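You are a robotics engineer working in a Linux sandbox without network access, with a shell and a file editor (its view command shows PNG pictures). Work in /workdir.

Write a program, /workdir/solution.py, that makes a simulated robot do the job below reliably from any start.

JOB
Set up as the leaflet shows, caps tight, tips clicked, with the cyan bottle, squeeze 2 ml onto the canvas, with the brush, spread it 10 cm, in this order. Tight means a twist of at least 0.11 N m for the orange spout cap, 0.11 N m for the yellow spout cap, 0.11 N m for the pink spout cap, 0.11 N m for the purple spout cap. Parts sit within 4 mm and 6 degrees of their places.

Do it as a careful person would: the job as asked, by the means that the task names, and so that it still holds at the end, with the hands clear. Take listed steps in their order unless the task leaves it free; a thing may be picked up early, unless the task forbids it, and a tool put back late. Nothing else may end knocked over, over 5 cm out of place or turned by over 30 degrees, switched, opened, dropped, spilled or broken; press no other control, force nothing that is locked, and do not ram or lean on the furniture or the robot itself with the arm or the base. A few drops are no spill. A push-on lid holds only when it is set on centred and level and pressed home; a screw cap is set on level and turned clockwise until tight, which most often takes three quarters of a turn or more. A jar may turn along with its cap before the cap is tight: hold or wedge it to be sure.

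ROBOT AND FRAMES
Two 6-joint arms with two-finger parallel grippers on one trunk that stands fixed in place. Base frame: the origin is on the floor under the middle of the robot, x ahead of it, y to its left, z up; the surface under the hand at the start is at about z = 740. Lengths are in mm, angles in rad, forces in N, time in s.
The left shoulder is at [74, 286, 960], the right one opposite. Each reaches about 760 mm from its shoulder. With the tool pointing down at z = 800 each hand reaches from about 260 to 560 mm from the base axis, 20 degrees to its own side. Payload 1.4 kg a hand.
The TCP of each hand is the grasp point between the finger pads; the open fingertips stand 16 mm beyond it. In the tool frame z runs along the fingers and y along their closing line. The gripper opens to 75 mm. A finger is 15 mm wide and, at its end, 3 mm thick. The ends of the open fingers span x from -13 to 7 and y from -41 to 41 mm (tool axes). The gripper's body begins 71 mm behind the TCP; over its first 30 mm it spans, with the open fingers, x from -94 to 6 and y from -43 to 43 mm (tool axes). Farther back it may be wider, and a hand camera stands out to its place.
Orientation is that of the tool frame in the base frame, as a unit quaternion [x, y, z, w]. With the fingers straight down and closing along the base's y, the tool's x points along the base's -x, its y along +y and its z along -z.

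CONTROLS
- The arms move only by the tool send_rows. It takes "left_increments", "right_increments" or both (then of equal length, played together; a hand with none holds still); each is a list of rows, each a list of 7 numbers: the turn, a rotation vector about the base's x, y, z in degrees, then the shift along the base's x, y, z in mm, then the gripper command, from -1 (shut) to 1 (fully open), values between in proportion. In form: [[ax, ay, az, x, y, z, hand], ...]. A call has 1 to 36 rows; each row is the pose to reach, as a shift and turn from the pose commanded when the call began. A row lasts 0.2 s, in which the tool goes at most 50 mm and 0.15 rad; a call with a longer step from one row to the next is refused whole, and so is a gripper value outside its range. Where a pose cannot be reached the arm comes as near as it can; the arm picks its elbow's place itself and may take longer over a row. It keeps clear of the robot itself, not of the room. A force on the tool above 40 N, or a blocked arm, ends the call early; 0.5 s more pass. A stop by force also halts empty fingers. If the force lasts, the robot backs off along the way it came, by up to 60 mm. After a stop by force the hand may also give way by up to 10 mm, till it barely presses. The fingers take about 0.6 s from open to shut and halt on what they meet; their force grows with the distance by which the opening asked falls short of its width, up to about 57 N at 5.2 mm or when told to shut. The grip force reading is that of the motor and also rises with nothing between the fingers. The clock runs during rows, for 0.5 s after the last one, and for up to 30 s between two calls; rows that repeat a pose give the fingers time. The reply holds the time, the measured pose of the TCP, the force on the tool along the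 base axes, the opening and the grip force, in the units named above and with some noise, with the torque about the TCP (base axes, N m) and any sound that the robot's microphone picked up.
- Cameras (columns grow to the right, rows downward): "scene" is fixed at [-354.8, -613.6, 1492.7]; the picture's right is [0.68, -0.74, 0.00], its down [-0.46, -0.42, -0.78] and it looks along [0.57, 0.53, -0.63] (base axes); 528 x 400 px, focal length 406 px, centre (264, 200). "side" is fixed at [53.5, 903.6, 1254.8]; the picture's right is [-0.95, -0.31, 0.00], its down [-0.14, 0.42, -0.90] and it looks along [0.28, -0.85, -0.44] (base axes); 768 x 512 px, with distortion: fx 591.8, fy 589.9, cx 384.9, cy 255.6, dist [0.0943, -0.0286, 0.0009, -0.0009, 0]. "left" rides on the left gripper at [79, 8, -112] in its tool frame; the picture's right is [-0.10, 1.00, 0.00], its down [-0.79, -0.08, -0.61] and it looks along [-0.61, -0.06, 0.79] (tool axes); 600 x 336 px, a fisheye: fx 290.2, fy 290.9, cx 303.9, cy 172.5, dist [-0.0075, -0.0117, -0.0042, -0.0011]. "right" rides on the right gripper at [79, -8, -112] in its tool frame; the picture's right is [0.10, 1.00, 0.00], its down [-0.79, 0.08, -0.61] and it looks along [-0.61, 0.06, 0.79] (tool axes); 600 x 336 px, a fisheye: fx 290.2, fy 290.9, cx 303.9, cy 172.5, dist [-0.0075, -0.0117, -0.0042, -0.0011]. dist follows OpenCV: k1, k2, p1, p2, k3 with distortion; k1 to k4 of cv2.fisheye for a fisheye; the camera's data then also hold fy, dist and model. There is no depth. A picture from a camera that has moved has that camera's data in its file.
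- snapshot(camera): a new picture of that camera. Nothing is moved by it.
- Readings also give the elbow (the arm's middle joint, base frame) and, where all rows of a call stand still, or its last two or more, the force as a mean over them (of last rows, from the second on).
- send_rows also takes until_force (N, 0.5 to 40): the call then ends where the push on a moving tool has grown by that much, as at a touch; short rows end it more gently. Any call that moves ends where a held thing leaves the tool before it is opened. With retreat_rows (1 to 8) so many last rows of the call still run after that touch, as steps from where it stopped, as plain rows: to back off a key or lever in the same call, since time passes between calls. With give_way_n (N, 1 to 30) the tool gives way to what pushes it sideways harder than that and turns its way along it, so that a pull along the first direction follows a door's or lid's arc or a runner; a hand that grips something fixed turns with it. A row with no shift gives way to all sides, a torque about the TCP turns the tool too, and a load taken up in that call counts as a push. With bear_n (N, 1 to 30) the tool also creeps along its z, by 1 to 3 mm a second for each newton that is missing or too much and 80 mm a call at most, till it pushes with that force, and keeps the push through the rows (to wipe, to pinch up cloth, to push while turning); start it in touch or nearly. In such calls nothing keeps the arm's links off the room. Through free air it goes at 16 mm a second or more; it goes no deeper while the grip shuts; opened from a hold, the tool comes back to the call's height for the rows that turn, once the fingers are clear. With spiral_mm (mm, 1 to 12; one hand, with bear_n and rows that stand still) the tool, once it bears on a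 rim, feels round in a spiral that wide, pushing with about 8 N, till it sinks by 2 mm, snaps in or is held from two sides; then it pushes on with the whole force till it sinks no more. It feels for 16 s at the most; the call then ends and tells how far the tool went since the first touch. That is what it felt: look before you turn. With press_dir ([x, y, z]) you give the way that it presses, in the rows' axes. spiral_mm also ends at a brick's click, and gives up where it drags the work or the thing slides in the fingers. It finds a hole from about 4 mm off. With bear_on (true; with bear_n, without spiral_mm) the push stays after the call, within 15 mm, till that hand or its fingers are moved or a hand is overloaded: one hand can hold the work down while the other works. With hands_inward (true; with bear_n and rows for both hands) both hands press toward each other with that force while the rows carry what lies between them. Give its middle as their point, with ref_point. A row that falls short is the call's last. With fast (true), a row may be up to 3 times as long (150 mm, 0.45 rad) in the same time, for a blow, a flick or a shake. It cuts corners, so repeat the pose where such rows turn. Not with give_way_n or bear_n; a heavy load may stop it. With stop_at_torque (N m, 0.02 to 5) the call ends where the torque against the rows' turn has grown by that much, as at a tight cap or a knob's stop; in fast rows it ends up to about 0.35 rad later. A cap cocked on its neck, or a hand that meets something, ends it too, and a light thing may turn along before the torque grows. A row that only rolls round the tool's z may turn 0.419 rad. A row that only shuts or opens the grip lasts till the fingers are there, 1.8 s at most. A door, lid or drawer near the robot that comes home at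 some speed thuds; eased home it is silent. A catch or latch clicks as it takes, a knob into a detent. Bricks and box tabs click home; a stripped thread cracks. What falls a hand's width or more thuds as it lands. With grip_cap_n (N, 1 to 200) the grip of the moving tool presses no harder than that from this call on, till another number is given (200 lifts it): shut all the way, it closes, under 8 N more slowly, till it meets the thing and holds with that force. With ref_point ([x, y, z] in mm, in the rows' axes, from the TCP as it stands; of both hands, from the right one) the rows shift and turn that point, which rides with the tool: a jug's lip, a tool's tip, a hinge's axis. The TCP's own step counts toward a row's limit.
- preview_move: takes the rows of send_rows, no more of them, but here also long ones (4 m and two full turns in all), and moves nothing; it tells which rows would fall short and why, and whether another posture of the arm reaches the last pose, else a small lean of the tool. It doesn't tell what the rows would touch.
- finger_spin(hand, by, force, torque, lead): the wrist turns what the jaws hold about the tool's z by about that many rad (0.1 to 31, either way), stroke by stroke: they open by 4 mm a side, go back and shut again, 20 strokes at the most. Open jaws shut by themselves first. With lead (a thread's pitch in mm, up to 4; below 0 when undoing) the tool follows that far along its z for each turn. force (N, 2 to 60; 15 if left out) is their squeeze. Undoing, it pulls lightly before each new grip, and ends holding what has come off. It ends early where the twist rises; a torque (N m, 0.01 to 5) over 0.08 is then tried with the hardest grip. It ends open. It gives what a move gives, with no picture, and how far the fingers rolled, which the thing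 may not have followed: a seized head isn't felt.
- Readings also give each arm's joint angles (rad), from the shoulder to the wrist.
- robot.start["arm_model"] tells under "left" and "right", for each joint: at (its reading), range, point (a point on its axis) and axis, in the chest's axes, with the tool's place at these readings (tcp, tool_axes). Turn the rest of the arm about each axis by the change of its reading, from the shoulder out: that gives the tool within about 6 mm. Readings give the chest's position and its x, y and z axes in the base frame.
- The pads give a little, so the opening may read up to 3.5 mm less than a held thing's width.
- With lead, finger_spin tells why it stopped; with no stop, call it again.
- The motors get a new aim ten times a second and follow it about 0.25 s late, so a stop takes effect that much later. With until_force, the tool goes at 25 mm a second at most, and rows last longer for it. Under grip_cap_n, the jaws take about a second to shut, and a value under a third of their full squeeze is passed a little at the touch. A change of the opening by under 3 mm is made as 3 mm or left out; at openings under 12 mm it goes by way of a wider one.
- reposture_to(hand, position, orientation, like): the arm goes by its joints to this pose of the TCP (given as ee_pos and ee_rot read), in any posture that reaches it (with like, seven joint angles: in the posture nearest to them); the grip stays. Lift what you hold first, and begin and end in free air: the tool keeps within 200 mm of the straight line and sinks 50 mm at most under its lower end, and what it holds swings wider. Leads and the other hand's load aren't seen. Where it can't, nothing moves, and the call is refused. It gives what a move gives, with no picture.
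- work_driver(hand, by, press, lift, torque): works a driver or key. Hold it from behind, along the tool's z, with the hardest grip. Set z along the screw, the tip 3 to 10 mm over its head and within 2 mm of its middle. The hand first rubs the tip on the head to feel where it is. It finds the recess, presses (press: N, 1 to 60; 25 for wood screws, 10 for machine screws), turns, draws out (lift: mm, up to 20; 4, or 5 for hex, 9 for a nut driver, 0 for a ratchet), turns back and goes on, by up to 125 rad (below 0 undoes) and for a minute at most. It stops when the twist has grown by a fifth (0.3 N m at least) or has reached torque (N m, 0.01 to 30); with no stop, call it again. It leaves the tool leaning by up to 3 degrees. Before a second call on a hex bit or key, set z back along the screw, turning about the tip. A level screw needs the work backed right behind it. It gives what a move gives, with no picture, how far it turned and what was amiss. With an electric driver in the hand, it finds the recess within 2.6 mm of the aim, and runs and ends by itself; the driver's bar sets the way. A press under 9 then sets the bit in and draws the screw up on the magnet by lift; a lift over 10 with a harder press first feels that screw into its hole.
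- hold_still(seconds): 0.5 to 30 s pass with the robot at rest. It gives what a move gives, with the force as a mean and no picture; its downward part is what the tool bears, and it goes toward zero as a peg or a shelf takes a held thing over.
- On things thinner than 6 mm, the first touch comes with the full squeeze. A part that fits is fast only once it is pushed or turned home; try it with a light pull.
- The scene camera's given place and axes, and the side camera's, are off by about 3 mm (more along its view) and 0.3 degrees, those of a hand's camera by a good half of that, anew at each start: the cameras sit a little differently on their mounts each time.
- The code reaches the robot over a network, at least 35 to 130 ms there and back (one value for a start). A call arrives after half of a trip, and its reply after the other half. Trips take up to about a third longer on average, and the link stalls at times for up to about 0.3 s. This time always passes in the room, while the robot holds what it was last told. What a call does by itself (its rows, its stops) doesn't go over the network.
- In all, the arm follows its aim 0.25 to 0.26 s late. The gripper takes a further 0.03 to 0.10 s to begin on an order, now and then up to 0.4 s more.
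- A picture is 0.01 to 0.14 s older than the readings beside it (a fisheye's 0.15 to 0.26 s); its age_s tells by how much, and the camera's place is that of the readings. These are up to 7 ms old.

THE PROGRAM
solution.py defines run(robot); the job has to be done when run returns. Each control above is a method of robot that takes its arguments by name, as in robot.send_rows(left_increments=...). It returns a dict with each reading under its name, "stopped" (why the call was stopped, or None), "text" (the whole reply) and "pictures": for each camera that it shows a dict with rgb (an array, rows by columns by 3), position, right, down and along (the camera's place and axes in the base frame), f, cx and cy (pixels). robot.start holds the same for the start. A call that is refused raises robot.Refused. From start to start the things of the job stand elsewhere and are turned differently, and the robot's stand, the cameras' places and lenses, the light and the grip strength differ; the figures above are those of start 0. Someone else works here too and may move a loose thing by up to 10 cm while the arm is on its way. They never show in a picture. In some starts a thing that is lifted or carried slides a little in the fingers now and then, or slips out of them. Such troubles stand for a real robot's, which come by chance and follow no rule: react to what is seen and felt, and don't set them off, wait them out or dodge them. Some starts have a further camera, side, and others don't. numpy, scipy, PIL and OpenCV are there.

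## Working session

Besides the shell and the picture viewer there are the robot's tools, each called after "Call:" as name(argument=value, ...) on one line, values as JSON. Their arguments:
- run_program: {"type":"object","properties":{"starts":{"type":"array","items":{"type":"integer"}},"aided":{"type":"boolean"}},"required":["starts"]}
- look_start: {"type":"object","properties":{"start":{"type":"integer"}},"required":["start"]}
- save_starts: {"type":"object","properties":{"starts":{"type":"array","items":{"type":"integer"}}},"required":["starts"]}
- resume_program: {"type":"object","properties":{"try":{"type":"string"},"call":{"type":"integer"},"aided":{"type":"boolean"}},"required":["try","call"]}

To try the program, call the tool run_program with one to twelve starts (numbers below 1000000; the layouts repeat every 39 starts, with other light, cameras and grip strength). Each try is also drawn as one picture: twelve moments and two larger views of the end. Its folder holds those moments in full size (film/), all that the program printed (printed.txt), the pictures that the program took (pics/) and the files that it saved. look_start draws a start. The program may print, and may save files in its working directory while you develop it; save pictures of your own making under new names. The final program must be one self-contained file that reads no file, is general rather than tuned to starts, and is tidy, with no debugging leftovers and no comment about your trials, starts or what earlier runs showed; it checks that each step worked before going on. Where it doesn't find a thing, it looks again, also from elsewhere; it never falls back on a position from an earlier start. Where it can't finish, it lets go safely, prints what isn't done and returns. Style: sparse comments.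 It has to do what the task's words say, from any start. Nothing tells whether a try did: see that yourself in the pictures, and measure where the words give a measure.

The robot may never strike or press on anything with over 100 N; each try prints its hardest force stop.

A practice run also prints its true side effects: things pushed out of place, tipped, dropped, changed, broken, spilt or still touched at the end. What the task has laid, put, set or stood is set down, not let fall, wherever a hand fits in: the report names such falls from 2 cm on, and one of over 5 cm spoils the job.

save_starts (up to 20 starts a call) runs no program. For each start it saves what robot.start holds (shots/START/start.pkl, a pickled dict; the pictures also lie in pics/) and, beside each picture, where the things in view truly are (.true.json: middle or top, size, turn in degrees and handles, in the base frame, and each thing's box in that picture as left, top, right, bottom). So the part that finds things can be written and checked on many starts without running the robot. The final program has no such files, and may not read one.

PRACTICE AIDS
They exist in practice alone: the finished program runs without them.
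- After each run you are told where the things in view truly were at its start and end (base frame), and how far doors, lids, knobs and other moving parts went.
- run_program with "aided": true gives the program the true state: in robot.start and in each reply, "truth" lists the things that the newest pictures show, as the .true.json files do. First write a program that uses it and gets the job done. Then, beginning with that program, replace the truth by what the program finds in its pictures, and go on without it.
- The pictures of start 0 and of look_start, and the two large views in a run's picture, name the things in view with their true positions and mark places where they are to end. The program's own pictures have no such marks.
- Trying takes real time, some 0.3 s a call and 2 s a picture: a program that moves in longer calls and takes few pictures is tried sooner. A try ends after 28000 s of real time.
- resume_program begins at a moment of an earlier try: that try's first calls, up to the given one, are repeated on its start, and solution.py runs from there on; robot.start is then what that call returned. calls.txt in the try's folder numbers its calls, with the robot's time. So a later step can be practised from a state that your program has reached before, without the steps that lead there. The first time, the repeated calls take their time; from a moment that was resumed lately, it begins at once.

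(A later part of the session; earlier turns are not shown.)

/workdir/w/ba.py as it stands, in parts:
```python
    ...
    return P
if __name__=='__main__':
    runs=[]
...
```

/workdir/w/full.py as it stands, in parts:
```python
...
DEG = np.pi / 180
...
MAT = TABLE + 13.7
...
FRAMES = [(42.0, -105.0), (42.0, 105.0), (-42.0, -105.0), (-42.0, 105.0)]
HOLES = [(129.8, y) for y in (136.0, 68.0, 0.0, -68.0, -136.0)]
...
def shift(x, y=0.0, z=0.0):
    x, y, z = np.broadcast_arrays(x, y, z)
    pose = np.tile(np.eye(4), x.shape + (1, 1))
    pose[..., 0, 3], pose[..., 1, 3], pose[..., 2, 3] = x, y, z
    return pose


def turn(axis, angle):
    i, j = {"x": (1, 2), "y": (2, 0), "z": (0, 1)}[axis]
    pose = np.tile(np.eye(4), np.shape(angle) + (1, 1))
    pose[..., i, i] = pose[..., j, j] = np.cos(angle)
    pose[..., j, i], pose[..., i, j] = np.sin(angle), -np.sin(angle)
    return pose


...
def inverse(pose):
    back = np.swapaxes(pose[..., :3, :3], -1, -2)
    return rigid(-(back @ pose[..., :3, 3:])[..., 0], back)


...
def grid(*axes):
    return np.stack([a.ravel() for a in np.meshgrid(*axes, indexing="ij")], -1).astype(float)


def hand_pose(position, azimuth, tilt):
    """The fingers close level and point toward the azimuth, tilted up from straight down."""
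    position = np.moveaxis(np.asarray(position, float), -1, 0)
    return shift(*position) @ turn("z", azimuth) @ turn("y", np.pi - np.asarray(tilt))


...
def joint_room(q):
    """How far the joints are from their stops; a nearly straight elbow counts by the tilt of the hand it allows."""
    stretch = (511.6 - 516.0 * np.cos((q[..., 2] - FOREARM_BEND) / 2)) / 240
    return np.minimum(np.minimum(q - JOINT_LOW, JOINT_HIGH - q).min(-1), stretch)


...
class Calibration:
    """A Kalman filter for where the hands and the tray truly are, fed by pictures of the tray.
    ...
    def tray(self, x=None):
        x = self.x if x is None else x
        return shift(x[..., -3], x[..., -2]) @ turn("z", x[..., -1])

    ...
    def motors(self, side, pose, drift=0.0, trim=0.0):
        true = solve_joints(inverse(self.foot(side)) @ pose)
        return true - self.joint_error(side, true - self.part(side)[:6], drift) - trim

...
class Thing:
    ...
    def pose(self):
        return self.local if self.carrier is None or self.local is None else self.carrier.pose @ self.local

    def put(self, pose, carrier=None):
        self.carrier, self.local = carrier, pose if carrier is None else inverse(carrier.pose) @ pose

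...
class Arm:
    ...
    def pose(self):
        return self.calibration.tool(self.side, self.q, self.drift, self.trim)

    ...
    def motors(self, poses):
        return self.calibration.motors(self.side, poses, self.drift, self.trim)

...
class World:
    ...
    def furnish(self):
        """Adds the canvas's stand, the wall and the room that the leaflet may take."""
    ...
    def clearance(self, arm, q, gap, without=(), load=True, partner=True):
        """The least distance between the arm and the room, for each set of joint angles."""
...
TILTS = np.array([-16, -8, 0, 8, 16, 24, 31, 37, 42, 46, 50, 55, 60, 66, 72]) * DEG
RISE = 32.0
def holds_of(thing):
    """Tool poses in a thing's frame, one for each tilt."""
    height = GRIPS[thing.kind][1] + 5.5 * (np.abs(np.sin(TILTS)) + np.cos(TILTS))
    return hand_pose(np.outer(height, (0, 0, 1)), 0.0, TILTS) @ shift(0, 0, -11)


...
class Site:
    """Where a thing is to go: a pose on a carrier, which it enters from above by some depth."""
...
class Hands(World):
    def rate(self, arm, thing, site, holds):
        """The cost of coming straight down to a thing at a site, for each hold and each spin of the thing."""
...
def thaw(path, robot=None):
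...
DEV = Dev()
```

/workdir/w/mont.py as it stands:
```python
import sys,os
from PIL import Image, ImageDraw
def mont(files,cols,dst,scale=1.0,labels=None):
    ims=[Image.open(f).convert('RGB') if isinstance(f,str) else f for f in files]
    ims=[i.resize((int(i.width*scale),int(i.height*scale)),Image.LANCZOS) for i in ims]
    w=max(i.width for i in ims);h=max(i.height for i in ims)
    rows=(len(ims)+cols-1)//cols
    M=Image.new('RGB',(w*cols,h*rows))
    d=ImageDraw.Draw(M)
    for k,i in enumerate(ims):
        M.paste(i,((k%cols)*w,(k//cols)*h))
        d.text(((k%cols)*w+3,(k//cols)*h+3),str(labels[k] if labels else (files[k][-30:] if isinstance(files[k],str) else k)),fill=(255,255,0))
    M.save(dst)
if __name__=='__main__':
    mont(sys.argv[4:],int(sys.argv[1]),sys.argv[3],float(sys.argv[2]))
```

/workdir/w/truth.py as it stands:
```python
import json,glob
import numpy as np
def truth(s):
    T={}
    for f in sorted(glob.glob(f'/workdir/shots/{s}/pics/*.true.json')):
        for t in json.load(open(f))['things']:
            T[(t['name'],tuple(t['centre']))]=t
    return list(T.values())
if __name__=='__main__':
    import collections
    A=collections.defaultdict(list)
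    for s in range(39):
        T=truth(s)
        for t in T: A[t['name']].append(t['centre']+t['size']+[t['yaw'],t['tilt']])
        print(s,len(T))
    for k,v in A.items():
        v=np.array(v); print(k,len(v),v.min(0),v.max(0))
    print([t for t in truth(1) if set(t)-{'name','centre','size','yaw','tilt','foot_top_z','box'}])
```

View /workdir/start0/pics/000_scene.png

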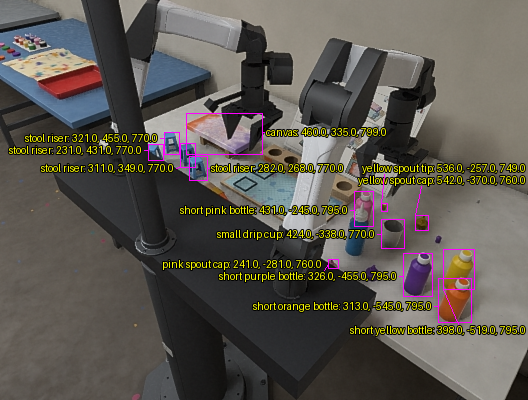

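View /workdir/start0/pics/000_side.png

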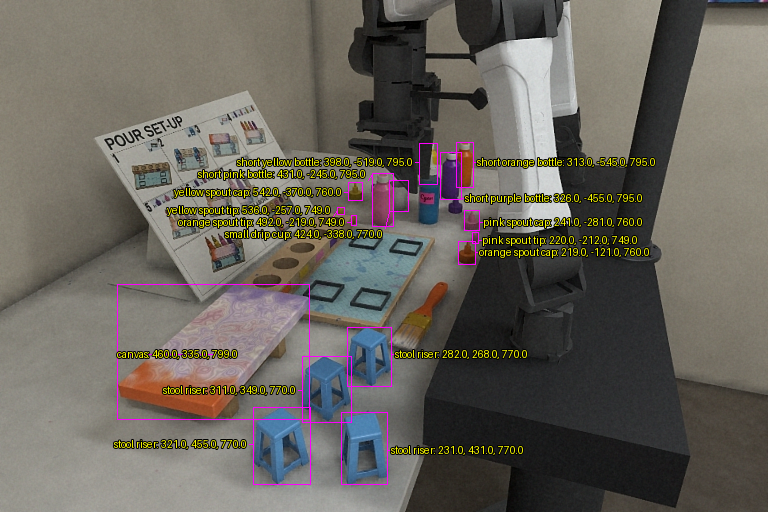

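```bash
cd /workdir; ls; ls runs; ls runs/017_start1; cat w/dev.py; cat w/x4.py w/x5.py w/x6.py w/x7.py; cat w/t17.py
```

```text
pics
runs
shots
solution.py
start0
w
003_start0
004_start0
004_start1
004_start2
005_start0
006_start0
007_start0
008_start1
008_start10
008_start11
008_start12
008_start2
008_start3
008_start4
008_start5
008_start6
008_start7
008_start8
008_start9
009_start1
010_start1
011_start1
012_start0
012_start1
012_start2
013_start0
013_start1
013_start2
014_start1
015_start1
016_start1
017_start1
018_start1
019_start1
020_start1
calls.txt
film
film.png
log.txt
pics
printed.txt
replies.pkl
solution.py
state_s0.pkl
state_s1.pkl
state_s2.pkl
state_s3.pkl
state_s4.pkl
state_s5.pkl
v
import sys,glob,pickle,json
sys.path.insert(0,'/workdir/w')
src=''.join(open(f).read() for f in sorted(glob.glob('/workdir/w/src/*.py')))+open('/workdir/w/devhooks.py').read()
open('/workdir/w/full.py','w').write(src)
from full import *
from truth import truth
from mont import mont
from PIL import Image, ImageDraw
np.set_printoptions(precision=2,suppress=True,linewidth=170)
def load(s): return pickle.load(open(f'/workdir/shots/{s}/start.pkl','rb'))
def true_tray(s):
    c=[t['centre'] for t in truth(s) if t['name']=='canvas'][0]; return shift(c[0]-81.6,c[1]-335.1,0.)
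FOOT=FEET
def lock(cal,h,q,drift,p,gap,white,wide):
    pose,doubt=cal.expect(h,q,drift); v=View(p,pose,doubt); v.hand=h; v.gap=gap; tray=cal.tray()
    v.clear&=1-v.silhouette(finger_hulls(gap),4,MOUNTS[h])
    if h in white: v.white=white[h]
    st=None; big=np.sqrt(doubt.diagonal()[:3].max())>3 or np.sqrt(doubt.diagonal()[3:].max())>0.7*DEG
    if big: st=nudged(pose,search(lambda x:tray_match(v,tray,nudged(pose,x),v.clear*0),doubt,count=1200 if wide else 300))
    f=fit_camera(v,tray,st,reaches=(8,5,3,2) if big else (5,3,2)); v.share=0 if f is None else f[3]; v.step=np.zeros(6)
    if v.share>0.5:
        v.step=difference(f[0],pose)*[1,1,1,57.3,57.3,57.3]
        v.pose=cal.learn(h,q,drift,*f[:3]); v.doubt=np.linalg.inv(np.linalg.inv(doubt)+f[1])
        if h not in white and v.balance(apply(cal.tray(),BARE_TABLE)): white[h]=v.white
    v.q=q; v.drift=drift
    return v
def old_views(run,s,verbose=False):
    D=pickle.load(open(f'/workdir/runs/{run}/data.pkl','rb'))
    cal=Calibration(); white={}
    for rnd in range(2):
        out=[]; prev={}; cal.covariance=np.diag(cal.SCALE**2) if rnd==0 else cal.covariance
        for i,p in enumerate(D['pics']):
            h=p['cam']
            if h not in FEET: continue
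            L=D['log'][p['log']]; q=solve_joints(inverse(FEET[h])@View.stated_pose(p)@inverse(MOUNTS[h]))
            drift=np.clip((q-prev.get(h,q))/0.01,-1,1); prev[h]=q
            v=lock(cal,h,q,drift,p,L[h+'_finger_gap'],white,i==0); v.i=i; out.append(v)
            if verbose and rnd==0: print(i,h,'share %.2f'%v.share,v.step,cal.x[-3:]*[1,1,57.3])
    return out,cal
def true_things(s,T=None):
    out=[]
    for t in T or truth(s):
        n=t['name']; w=n.split()
        kind,paint={'stool':('riser','sky'),'canvas':('canvas','marble'),'small':('cup','hollow')}.get(w[0]) or (('bottle',w[1]) if w[0]=='short' else (w[2],w[0]))
        th=Thing(n,kind,paint); c=t['centre']
        th.put(shift(c[0],c[1],t['foot_top_z'][0])@turn('z',(t['yaw']+(90 if kind=='canvas' else 0))*DEG)); out.append(th)
    return out
def kit():
    L=[Thing('canvas','canvas','marble'),Thing('brush','brush','orange')]+[Thing(f'riser {i}','riser','sky') for i in range(4)]
    L+=[Thing('cyan bottle','squeeze bottle','teal')]+[Thing(c+' bottle','bottle',c) for c in COLOURS]+[Thing('cup','cup','hollow')]
    return L+[Thing(c+' '+k,k,c) for k in('cap','tip') for c in COLOURS]
def draw(v,things,scale=1.5,others=None):
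    im=Image.fromarray(v.rgb).resize((int(v.rgb.shape[1]*scale),int(v.rgb.shape[0]*scale)),Image.BICUBIC); d=ImageDraw.Draw(im)
    for t in things:
        if t.pose is None: continue
        for paint,pts,n,dep in outline(v,t,t.pose,[o for o in (others or things) if o.pose is not None]):
            for x,y in (v.project(apply(t.pose,pts))+0.5)*scale-0.5: d.point((x,y),fill=(0,255,0))
    return im.rotate(180) if v.fisheye else im
def survey_offline(V,T,verbose=True,s=None):
    tray=Thing('tray','tray'); tray.put(T); known=[tray]; K=kit(); TT=true_things(s) if s is not None else []
    def allowed(p):
        x,y,_=apply(inverse(T),p)[0]; return -200<x<330 and -680<y<600 and not(-87<x and abs(y)<175)
    res=[]
    for t in K:
        t0=time.time(); r=find(t,V,790. if t.kind=='canvas' else TABLE,known,allowed)
        if r is None: res.append((t.name,0,None,None)); verbose and print(t.name,'NONE'); continue
        if r[0]>0.3: t.put(r[1]); t.doubt=r[2]; known.append(t)
        c=[u for u in TT if u.kind==t.kind and u.paint==t.paint]; e=None
        if c:
            P=true_tray(s)@inverse(T)@r[1]; u=min(c,key=lambda u:norm(u.pose[:2,3]-P[:2,3])); e=np.r_[P[:3,3]-u.pose[:3,3],wrap(heading(P)-heading(u.pose),np.pi/2)/DEG if t.kind in HEADINGS else 0]
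        res.append((t.name,r[0],r[1],e))
        if verbose: print(t.name.ljust(14),'%.2f'%r[0],r[1][:3,3].round(1),'%.0f'%(heading(r[1])/DEG),e,np.sqrt(r[2].diagonal()[:2]),'%.2fs'%(time.time()-t0))
    return known,res
import time

def replies(run):
    out=[]
    with open(f'/workdir/runs/{run}/replies.pkl','rb') as f:
        while True:
            try: out.append(pickle.load(f))
            except EOFError: break
    return out
class Replay:
    class Refused(Exception): pass
    def __init__(self,run,skip=0):
        self.R=replies(run); self.start=self.R[0][2]; self.i=1+skip
    def __getattr__(self,name):
        if name.startswith('__'): raise AttributeError(name)
        def call(**kw):
            n,k,r=self.R[self.i]; self.i+=1; assert n==name,(n,name,self.i)
            r=dict(r); r['pictures']={c:dict(p,rgb=cv2.imdecode(p['rgb'],1)) for c,p in r['pictures'].items()}
            return r
        return call
import full, os
def replay_survey(run):
    os.makedirs('/tmp/rp',exist_ok=True); os.chdir('/tmp/rp'); keep=[]
    w=World(Replay(run)); DEV.surveyed=lambda w,v: keep.extend(v); w.survey(); os.chdir('/workdir/w'); return w,keep
def views_of(run,state,skip=lambda i:False):
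    """all hand views of a run, placed with the calibration of a saved state"""
    w=thaw(f'/workdir/runs/{state}'); out=[]; gap={}
    for t in w.things: t.local=None
    for i,(n,k,r) in enumerate(replies(run)):
        for s in FEET: gap[s]=r.get(s+'_finger_gap',gap.get(s))
        if n=='snapshot' and k['camera'] in FEET and not skip(i):
            s=k['camera']; p=r['pictures'][s]; p=dict(p,rgb=cv2.imdecode(p['rgb'],1))
            q=solve_joints(inverse(FEET[s])@View.stated_pose(p)@inverse(MOUNTS[s])); pose,doubt=w.calibration.expect(s,q,0*q)
            v=View(p,pose,doubt+spread(.7,.1)); v.clear&=1-v.silhouette(finger_hulls(gap[s]),3,w.calibration.mount(s)); v.white=w.white[s]; v.side=s; v.call=i; v.gap=gap[s]; v.q=q
            f=fit_camera(v,w.tray.pose); v.share=0 if f is None else f[3]
            if v.share>0.5: v.pose=f[0]
            v.cache={}; out.append(v)
    return w,out
def wrench(arm, about):
    """force and torque (about a point) that the joint springs exert"""
    q = arm.q
    T = links(q[None] + np.vstack([np.zeros(6), np.eye(6) * 1e-5]))[-1]
    T = T @ shift(*apply(inverse(arm.pose), about)[0])
    J = difference(T[1:], T[0]) / 1e-5 * (1e-3, 1e-3, 1e-3, 1, 1, 1)
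    return np.linalg.solve(J, STIFFNESS * (arm.aim - arm.bias - arm.q))


def run(robot):
    w = thaw("/workdir/runs/013_start1/state_bottles.pkl", Counting(robot)); w.__class__ = Hands
    k = 2
    cap, bottle = w.caps[k], w.bottles[k]
    site = Site(bottle, shift(0, 0, 99), 11)
    for _ in range(3):
        _, arm, hold, end = w.plan(cap, site)
        w.refit(cap, w.look_at(arm, cap))
        _, arm, hold, end = w.plan(cap, site)
        w.make_way(arm)
        w.pick(arm, cap, hold)
        if end is site: break
        w.set_down(arm, end)
    cost = w.rate(arm, cap, site, inverse(cap.local)[None])[0]
    DEV.note("costs", cost)
    tool = w.bring(arm, site)
    view = w.look(arm); w.refit(bottle, view, 1.0); DEV.draw(w, view, "b", [bottle, cap])
    arm.settle(tool(site.depth + 5))
    view = w.look(arm); w.refit(bottle, view, 1.0); DEV.draw(w, view, "b", [bottle, cap])
    DEV.save(w, "hover")
    w.enter(arm, site, tool, 1.5)
    arm.glide(tool(0), 3.0, force=(0, 0, -3), rest=1)
    DEV.note("down", difference(arm.pose, tool(0)) * (1, 1, 1, 57.3, 57.3, 57.3))
    view = w.look(arm); DEV.draw(w, view, "b", [bottle, cap])
    DEV.save(w, "on")
def run(robot):
    w = thaw("/workdir/runs/014_start1/state_on.pkl", Counting(robot)); w.__class__ = Hands
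    k = 2
    cap, bottle = w.caps[k], w.bottles[k]
    arm = w.arms[1]
    # true offset is (5, 3): fix the in-hand pose
    p = cap.pose; DEV.note("before", p[:3, 3] - bottle.pose[:3, 3], lean(p) / DEG)
    p[:2, 3] = bottle.pose[:2, 3] + (5, 3); p[2, 3] = bottle.pose[2, 3] + 110
    cap.put(p, arm)
    base = rigid(bottle.pose[:3, 3], (turn("z", heading(p)))[:3, :3])
    def tool(h, a=0.0, x=0.0, y=0.0): return shift(x, y, h) @ base @ turn("z", a * DEG) @ inverse(cap.local)
    def show(tag): 
        d = difference(cap.pose, base) * D6
        DEV.note(tag, d, "W", wrench(arm, cap.pose[:3, 3]))
    angles = np.arange(-60, 61, 5.)
    q = arm.motors(tool(105, angles)); DEV.note("room", np.c_[angles, joint_room(q), w.clearance(arm, q, 40, (bottle,), False)].T)
    arm.glide(shift(0, 0, 6) @ arm.pose, force=(0, 0, 0))
    arm.settle(tool(115)); show("hover")
    arm.settle(tool(115)); show("hover")
    arm.glide(tool(107), 2.0, rest=1); show("low")
    arm.wiggle(arm.motors(tool(np.linspace(107, 100, 10))), np.full(10, 1.2)); show("wiggled")
    view = w.look(arm); DEV.draw(w, view, "b", [bottle, cap])
    h = difference(cap.pose, base)[2]
    arm.glide(tool(h), force=(0, 0, -5), rest=2); show("pressed 5")
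    h = difference(cap.pose, base)[2]
    arm.glide(tool(h), force=(0, 0, -10), rest=2); show("pressed 10")
    view = w.look(arm); DEV.draw(w, view, "b", [bottle, cap])
    DEV.save(w, "pressed")
    h = difference(cap.pose, base)[2]
    for a in (-10, -20):
        arm.play(arm.motors(tool(h, np.linspace(a + 10, a, 4)[1:])), rest=1); show(f"turn {a}")
    view = w.look(arm); DEV.draw(w, view, "b", [bottle, cap])
    DEV.save(w, "turned")
def run(robot):
    w = thaw("/workdir/runs/016_start1/state_s11.pkl", Counting(robot)); w.__class__ = Hands
    k = 2
    cap, bottle = w.caps[k], w.bottles[k]
    arm = w.arms[1]
    p = cap.pose
    base = rigid(bottle.pose[:3, 3], (turn("z", heading(p) + 24.7 * DEG))[:3, :3])
    hold = inverse(cap.local)
    def tool(h, a=0.0, x=0.0, y=0.0): return shift(x, y, h) @ base @ turn("z", a * DEG) @ hold
    def show(tag, a):
        d = difference(cap.pose, base) * D6
        dq = (arm.motors(tool(102, a - 0.5)) - arm.motors(tool(102, a + 0.5))) / DEG
        tau = STIFFNESS * (arm.aim - arm.q - arm.windup(arm.q, arm.force))
        DEV.note(tag, d, "dq", dq, "tau", tau, "work %.3f" % (tau * dq)[[0, 4, 5]].sum())
    arm.grip(44)
    arm.settle(tool(101, -10))
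    for n in range(6):
        arm.grip(44)
        arm.play(arm.motors(tool(101, np.linspace(-10 if n == 0 else -25, 28, 10)[1:])), rest=1)
        show("back", 28)
        if n == 0:
            arm.play(arm.motors(tool(101, np.linspace(28, 0, 7)[1:]))); show(f"free {n}", 0)
            arm.play(arm.motors(tool(101, np.linspace(0, 28, 7)[1:])), rest=1)
        arm.grip(0, 45)
        h = difference(cap.pose, base)[2]
        arm.play(arm.motors(tool(np.linspace(h, h - 2, 4), 28.)), force=(0, 0, -8))
        arm.play(arm.motors(tool(h - 2, np.linspace(28, 0, 7)[1:]))); show(f"mid {n}", 0)
        arm.play(arm.motors(tool(h - 2, np.linspace(0, -25, 6)[1:]))); show(f"end {n}", -25)
        arm.play(arm.motors(tool(np.linspace(h - 2, h, 4), -25.)), force=(0, 0, 0), rest=1)
        if n % 2: view = w.look(arm); DEV.draw(w, view, "b", [bottle, cap])
        DEV.save(w, f"s{n}")
def run(robot):
    w = thaw("/workdir/runs/017_start1/state_s5.pkl", Counting(robot)); w.__class__ = Hands
    k = 2
    cap, bottle = w.caps[k], w.bottles[k]
    arm = w.arms[1]
    p = cap.pose
    base = rigid(bottle.pose[:3, 3], (turn("z", heading(p) + 24.7 * DEG))[:3, :3])
    hold = inverse(cap.local)
    az = arm.q[0]
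    def tool(h, a=0.0, tilt=0.0):
        b = shift(*base[:3, 3]) @ turn("z", az) @ turn("x", np.asarray(tilt) * DEG) @ turn("z", -az) @ shift(*-base[:3, 3])
        return b @ shift(0, 0, h) @ base @ turn("z", np.asarray(a) * DEG) @ hold
    def show(tag, a):
        d = difference(cap.pose, base) * D6
        dq = (arm.motors(tool(102, a - 0.5)) - arm.motors(tool(102, a + 0.5))) / DEG
        tau = STIFFNESS * (arm.aim - arm.q - arm.windup(arm.q, arm.force))
        DEV.note(tag, d, "tau", tau, "work %.3f" % (tau * dq)[[0, 4, 5]].sum())
    def rel(tag):
        try:
            T = truth_of(w, "pink bottle", "pink spout cap"); DEV.note("TRUTH", tag, T)
        except Exception as e: DEV.note("ERR", repr(e))
    def stroke(F, **opt):
        h = 96
        arm.grip(44)
        arm.play(arm.motors(tool(h, np.linspace(-10, 20, 6)[1:])), rest=1)
        arm.grip(0, 200)
        f = np.r_[np.linspace(0, 1, 7)[1:], np.ones(8), np.linspace(1, 0, 6)[1:]]
        a = np.r_[np.full(7, 20.), np.linspace(20, -10, 7)[1:], np.full(6, -10.)]
        q = arm.motors(tool(h - f * F / 5, a))
        ok = arm.send(list(q + arm.windup(q, np.outer(f, (0, 0, -F))) + arm.bias), **opt); arm.goal = q[-1] if ok else arm.q
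        show(f"stroke {F} {opt}", -10); rel(F)
    arm.grip(44)
    arm.settle(tool(96, -10))
    rel("start")
    stroke(12, stop_at_torque=0.3)
    stroke(16, stop_at_torque=0.1)
    stroke(16)
    stroke(22)
    stroke(22, stop_at_torque=0.1)
    for tilt in (7, 10):
        h = 96
        arm.grip(44)
        arm.play(arm.motors(tool(h, np.linspace(-10, 20, 6)[1:])), rest=1)
        arm.grip(0, 200)
        arm.play(arm.motors(tool(h - 1, 20., np.linspace(0, tilt, 6)[1:])), force=(0, 0, -5)); show(f"tilted {tilt}", 20)
        arm.play(arm.motors(tool(h - 1, np.linspace(20, 0, 6)[1:], tilt))); show(f"mid {tilt}", 0)
        view = w.look(arm); DEV.draw(w, view, "b", [bottle, cap])
        arm.play(arm.motors(tool(h, 0., np.linspace(tilt, 0, 6)[1:])), force=(0, 0, 0)); rel(f"tilt {tilt}")
from dev import *
DEV.note=lambda *a:None
def canvas_holds():
    rows=[]
    for inset in (-4,4):
        edges=[(s*(63.5-inset),y,90+s*90) for y in np.arange(-112,113,16) for s in (1,-1)]+[(x,s*(127-inset),-90*s) for x in np.arange(-50,51,20) for s in (1,-1)]
        rows+=[(x,y,a+s,r,inset) for x,y,a in edges for s in range(-60,61,5) for r in (90,-90)]
    return np.array(rows)
rows=canvas_holds(); x,y,a,r,inset=rows.T
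def H(al): return hand_pose(np.c_[x,y,0*x+9],a*DEG,np.full(len(x),np.pi/2-al*DEG))@turn('z',r*DEG)
w=thaw('/workdir/runs/008_start1/state_survey.pkl'); w.__class__=Hands
for tx in (378,428,478,528):
  for ty in (-50,0,50,100,150):
    w.calibration=cal=Calibration(); cal.x[-3:]=tx,ty,0
    for arm in w.arms: arm.calibration=cal; arm.trim=np.zeros(6); arm.drift=np.zeros(6)
    w.tray.put(cal.tray())
    for t in w.things: t.local=None; t.lost=True
    w.canvas.put(shift(tx+81.6,ty+335.1,790)); w.canvas.lost=False
    w.furnish()
    for t,(fx,fy) in zip(w.risers,FRAMES): t.put(w.tray.pose@shift(fx,fy,MAT),w.tray); t.lost=False
    out=[]
    for arm in w.arms:
        res=[]
        for P in (w.canvas.pose,w.tray.pose@shift(0,0,MAT+60)):
            need=np.full(len(x),99.)
            for al in (30,25,20,15,10,7,5,3,0):
                T=P@H(al)
                q=arm.motors(np.array([T@shift(0,0,-25),T,shift(0,0,25)@T]))
                room=joint_room(q).min(0); good=room>0.02; cl=np.full(len(x),-99.)
                if good.any(): cl[good]=w.clearance(arm,q[:2,good].reshape(-1,6),34,(w.canvas,),False,False).reshape(2,-1).min(0)
                need[cl>2]=al
            res.append(need)
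        sc=res[0]+2*res[1]-inset*.1; i=sc.argmin()
        out.append(f'{arm.side}: pick {res[0].min():.0f} {rows[res[0].argmin()]} place {res[1].min():.0f} {rows[res[1].argmin()]} both {res[0][i]:.0f},{res[1][i]:.0f} {rows[i]}'.replace('.',''))
    print(tx,ty,' | '.join(out))
```

```bash
cd /workdir/w; cat > t18.py <<'E'
from dev import *
DEV.note=lambda *a:None
def scene(tx,ty,stage=9):
    w=thaw('/workdir/runs/008_start1/state_survey.pkl'); w.__class__=Hands
    w.calibration=cal=Calibration(); cal.x[-3:]=tx,ty,0
    for arm in w.arms: arm.calibration=cal; arm.trim=np.zeros(6); arm.drift=np.zeros(6)
    w.tray.put(cal.tray())
    for t in w.things: t.local=None; t.lost=True
    w.canvas.put(shift(tx+81.6,ty+335.1,790)); w.canvas.lost=False
    w.furnish()
    for t,(fx,fy) in zip(w.risers,FRAMES): t.put(w.tray.pose@shift(fx,fy,MAT),w.tray); t.lost=False
    w.canvas.put(w.tray.pose@shift(0,0,MAT+60),w.tray)
    for b,c,t,(x,y) in zip(w.bottles,w.caps,w.tips,HOLES):
        b.put(w.tray.pose@shift(x,y,MAT),w.tray); c.put(b.pose@shift(0,0,97.3),b); b.lost=c.lost=False
    return w
if __name__=='__main__':
  for tx,ty in ((378,0),(378,100),(428,-50),(428,150),(478,50),(528,-50),(528,0),(528,50),(528,100)):
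    w=scene(tx,ty); out=[]
    for k in range(4):
        s=''
        for arm in w.arms:
            c=w.rate(arm,w.caps[k],Site(w.bottles[k],shift(0,0,97.3),-RISE+5),holds_of(w.caps[k]))
            n=np.isfinite(c).sum(1); i=n.argmax(); lo=np.flatnonzero(n)
            s+=f' {arm.side[0]}:{TILTS[i]/DEG:.0f}°x{n[i]*10}({TILTS[lo[0]]/DEG:.0f})' if n.any() else ''
        t=min((w.rate(a,w.tips[k],Site(w.caps[k],shift(0,0,27),13),holds_of(w.tips[k])).min(),a.side[0]) for a in w.arms)
        out.append(s+f' tip {t[0]:.1f}{t[1]}')
    c=[(w.rate(a,w.cup,Site(w.tray,shift(*HOLES[4],MAT),23.6),holds_of(w.cup)).min(1)) for a in w.arms]
    print(tx,ty,'|'.join(out),'cup',[(round(x.min(),1),round(TILTS[x.argmin()]/DEG)) for x in c])
E
python t18.py
cat > t19.py <<'E'
from t18 import *
rng=np.random.default_rng(0)
for tx,ty in ((378,0),(428,150),(528,-50),(528,100)):
    w=scene(tx,ty); arm=w.arms[1]; th=w.cyan
    for tilt in (40,50,60,70,80,90):
        hold=hand_pose((0,0,55),0.,tilt*DEG)@shift(0,0,-5); th.carrier=arm; th.local=inverse(hold); arm.held=th
        down,az,spin,y=grid((90,75,60,45,30,20,10),np.arange(0,360,15),np.arange(0,360,15),(-60,0,60)).T
        P=w.tray.pose@shift(0,y,MAT+78+25)@turn('z',az*DEG)@turn('y',(90+down)*DEG)@turn('z',spin*DEG)@shift(0,0,-158)
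        q=arm.motors(P@hold); ok=joint_room(q)>0.03
        cl=np.full(len(q),-1.)
        if ok.any(): cl[ok]=w.clearance(arm,q[ok],42,(),True,False)
        g=cl>5
        print(tx,ty,tilt,{int(d):int((g&(down==d)).sum()) for d in np.unique(down)}, q[g][0] if g.any() else '')
E
python t19.py
```

```text
378 0  l:8°x230(-16) r:42°x70(37) tip 1.1l| l:16°x180(-16) r:37°x110(31) tip 1.2l| l:31°x140(-16) r:46°x150(-16) tip 1.4l| l:37°x110(31) r:16°x180(-16) tip 1.2r cup [(np.float64(inf), -16), (np.float64(0.7), 31)]
378 100  l:0°x240(-16) r:60°x10(60) tip 1.0l| l:8°x240(-16) r:46°x60(42) tip 1.1l| l:8°x240(-16) r:46°x110(31) tip 1.2l| l:24°x150(-16) r:46°x140(24) tip 1.3l cup [(np.float64(1.8), 46), (np.float64(0.7), 31)]
428 -50  l:46°x150(-16) r:46°x80(37) tip 1.4l| l:42°x130(31) r:42°x100(31) tip 1.6l| l:46°x90(37) r:46°x140(-16) tip 1.5r| l:46°x50(42) r:31°x150(-16) tip 1.3r cup [(np.float64(inf), -16), (np.float64(0.8), 31)]
428 150  l:8°x190(-16) tip 1.2l| l:16°x170(-16) tip 1.2l| l:31°x160(-16) r:55°x40(50) tip 1.3l| l:37°x140(-16) r:60°x110(37) tip 1.4l cup [(np.float64(1.7), 46), (np.float64(1.1), 37)]
478 50  l:37°x130(-16) tip 1.5l| l:46°x130(31) r:60°x30(55) tip 1.6l| l:42°x100(31) r:46°x60(42) tip 1.7l| l:46°x70(42) r:60°x120(37) tip 1.8r cup [(np.float64(inf), -16), (np.float64(1.2), 42)]
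528 -50  l:60°x110(42) r:60°x20(60) tip 2.0l| l:60°x60(46) r:60°x50(50) tip 2.2l| l:60°x40(55) r:46°x60(42) tip 2.1r| r:60°x110(37) tip 1.9r cup [(np.float64(inf), -16), (np.float64(1.5), 42)]
528 0  l:60°x110(37) tip 1.9l| l:46°x70(42) r:60°x30(55) tip 2.0l| l:60°x50(46) r:60°x50(46) tip 2.3l| l:60°x30(55) r:60°x110(42) tip 2.0r cup [(np.float64(inf), -16), (np.float64(1.6), 46)]
528 50  l:60°x110(37) tip 1.8l| l:46°x80(37) tip 1.9l| l:46°x60(42) r:60°x40(55) tip 2.1l| l:60°x50(50) r:60°x100(46) tip 2.2r cup [(np.float64(inf), -16), (np.float64(1.8), 50)]
528 100  l:42°x100(31) tip 1.7l| l:46°x100(37) tip 1.8l| l:46°x80(42) r:60°x10(60) tip 1.9l| l:60°x60(46) r:60°x70(50) tip 2.1l cup [(np.float64(inf), -16), (np.float64(2.0), 66)]
378 0 40 {10: 0, 20: 0, 30: 0, 45: 0, 60: 0, 75: 0, 90: 0} 
378 0 50 {10: 36, 20: 29, 30: 19, 45: 0, 60: 0, 75: 0, 90: 0} [ 0.87  0.82  1.6   1.1  -1.22 -0.92]
378 0 60 {10: 98, 20: 82, 30: 71, 45: 23, 60: 0, 75: 0, 90: 0} [ 0.92  0.6   2.04  0.2  -1.39 -1.5 ]
378 0 70 {10: 151, 20: 122, 30: 103, 45: 53, 60: 10, 75: 0, 90: 0} [ 0.97  0.56  2.06  0.11 -1.4  -1.85]
378 0 80 {10: 181, 20: 156, 30: 130, 45: 89, 60: 48, 75: 0, 90: 0} [ 1.    0.51  2.08  0.3  -1.37 -1.45]
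378 0 90 {10: 238, 20: 205, 30: 160, 45: 118, 60: 81, 75: 32, 90: 0} [ 1.05  0.55  1.97  0.55 -1.39 -1.44]
428 150 40 {10: 0, 20: 0, 30: 0, 45: 0, 60: 0, 75: 0, 90: 0} 
428 150 50 {10: 6, 20: 5, 30: 6, 45: 0, 60: 0, 75: 0, 90: 0} [ 0.98  1.22  0.78  1.08 -1.25 -1.38]
428 150 60 {10: 34, 20: 29, 30: 24, 45: 8, 60: 0, 75: 0, 90: 0} [ 1.07  1.1   1.13  0.13 -1.33 -1.98]
428 150 70 {10: 69, 20: 59, 30: 41, 45: 19, 60: 2, 75: 0, 90: 0} [0.58 1.07 1.05 0.69 1.39 1.88]
428 150 80 {10: 82, 20: 72, 30: 61, 45: 28, 60: 12, 75: 0, 90: 0} [ 1.08  1.16  0.83  1.27 -1.37 -1.06]
428 150 90 {10: 118, 20: 115, 30: 84, 45: 43, 60: 25, 75: 8, 90: 0} [0.61 1.05 1.12 0.31 1.41 1.99]
528 -50 40 {10: 0, 20: 0, 30: 0, 45: 0, 60: 0, 75: 0, 90: 0} 
528 -50 50 {10: 15, 20: 16, 30: 13, 45: 0, 60: 0, 75: 0, 90: 0} [ 0.56  1.23  0.78  1.38 -1.24 -1.06]
528 -50 60 {10: 61, 20: 51, 30: 42, 45: 13, 60: 0, 75: 0, 90: 0} [ 0.6   0.86  1.58  0.12 -1.36 -1.79]
528 -50 70 {10: 105, 20: 91, 30: 61, 45: 30, 60: 5, 75: 0, 90: 0} [ 0.73  1.04  1.13  0.7  -1.41 -1.7 ]
528 -50 80 {10: 124, 20: 111, 30: 85, 45: 47, 60: 21, 75: 0, 90: 0} [ 0.66  0.76  1.67  0.12 -1.33 -1.79]
528 -50 90 {10: 174, 20: 152, 30: 113, 45: 70, 60: 42, 75: 21, 90: 0} [ 0.71  0.77  1.66  0.08 -1.41 -1.96]
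528 100 40 {10: 0, 20: 0, 30: 0, 45: 0, 60: 0, 75: 0, 90: 0} 
528 100 50 {10: 1, 20: 1, 30: 2, 45: 0, 60: 0, 75: 0, 90: 0} [ 0.78  1.17  0.93  0.44 -1.18 -1.94]
528 100 60 {10: 20, 20: 21, 30: 13, 45: 3, 60: 0, 75: 0, 90: 0} [ 0.81  1.09  1.14  0.15 -1.33 -1.96]
528 100 70 {10: 52, 20: 49, 30: 30, 45: 9, 60: 0, 75: 0, 90: 0} [ 0.83  1.01  1.23  0.22 -1.28 -1.72]
528 100 80 {10: 63, 20: 59, 30: 47, 45: 17, 60: 5, 75: 0, 90: 0} [ 0.86  0.97  1.29  0.11 -1.3  -1.98]
528 100 90 {10: 99, 20: 99, 30: 64, 45: 29, 60: 15, 75: 4, 90: 0} [0.37 1.18 0.73 0.84 1.29 1.96]
```

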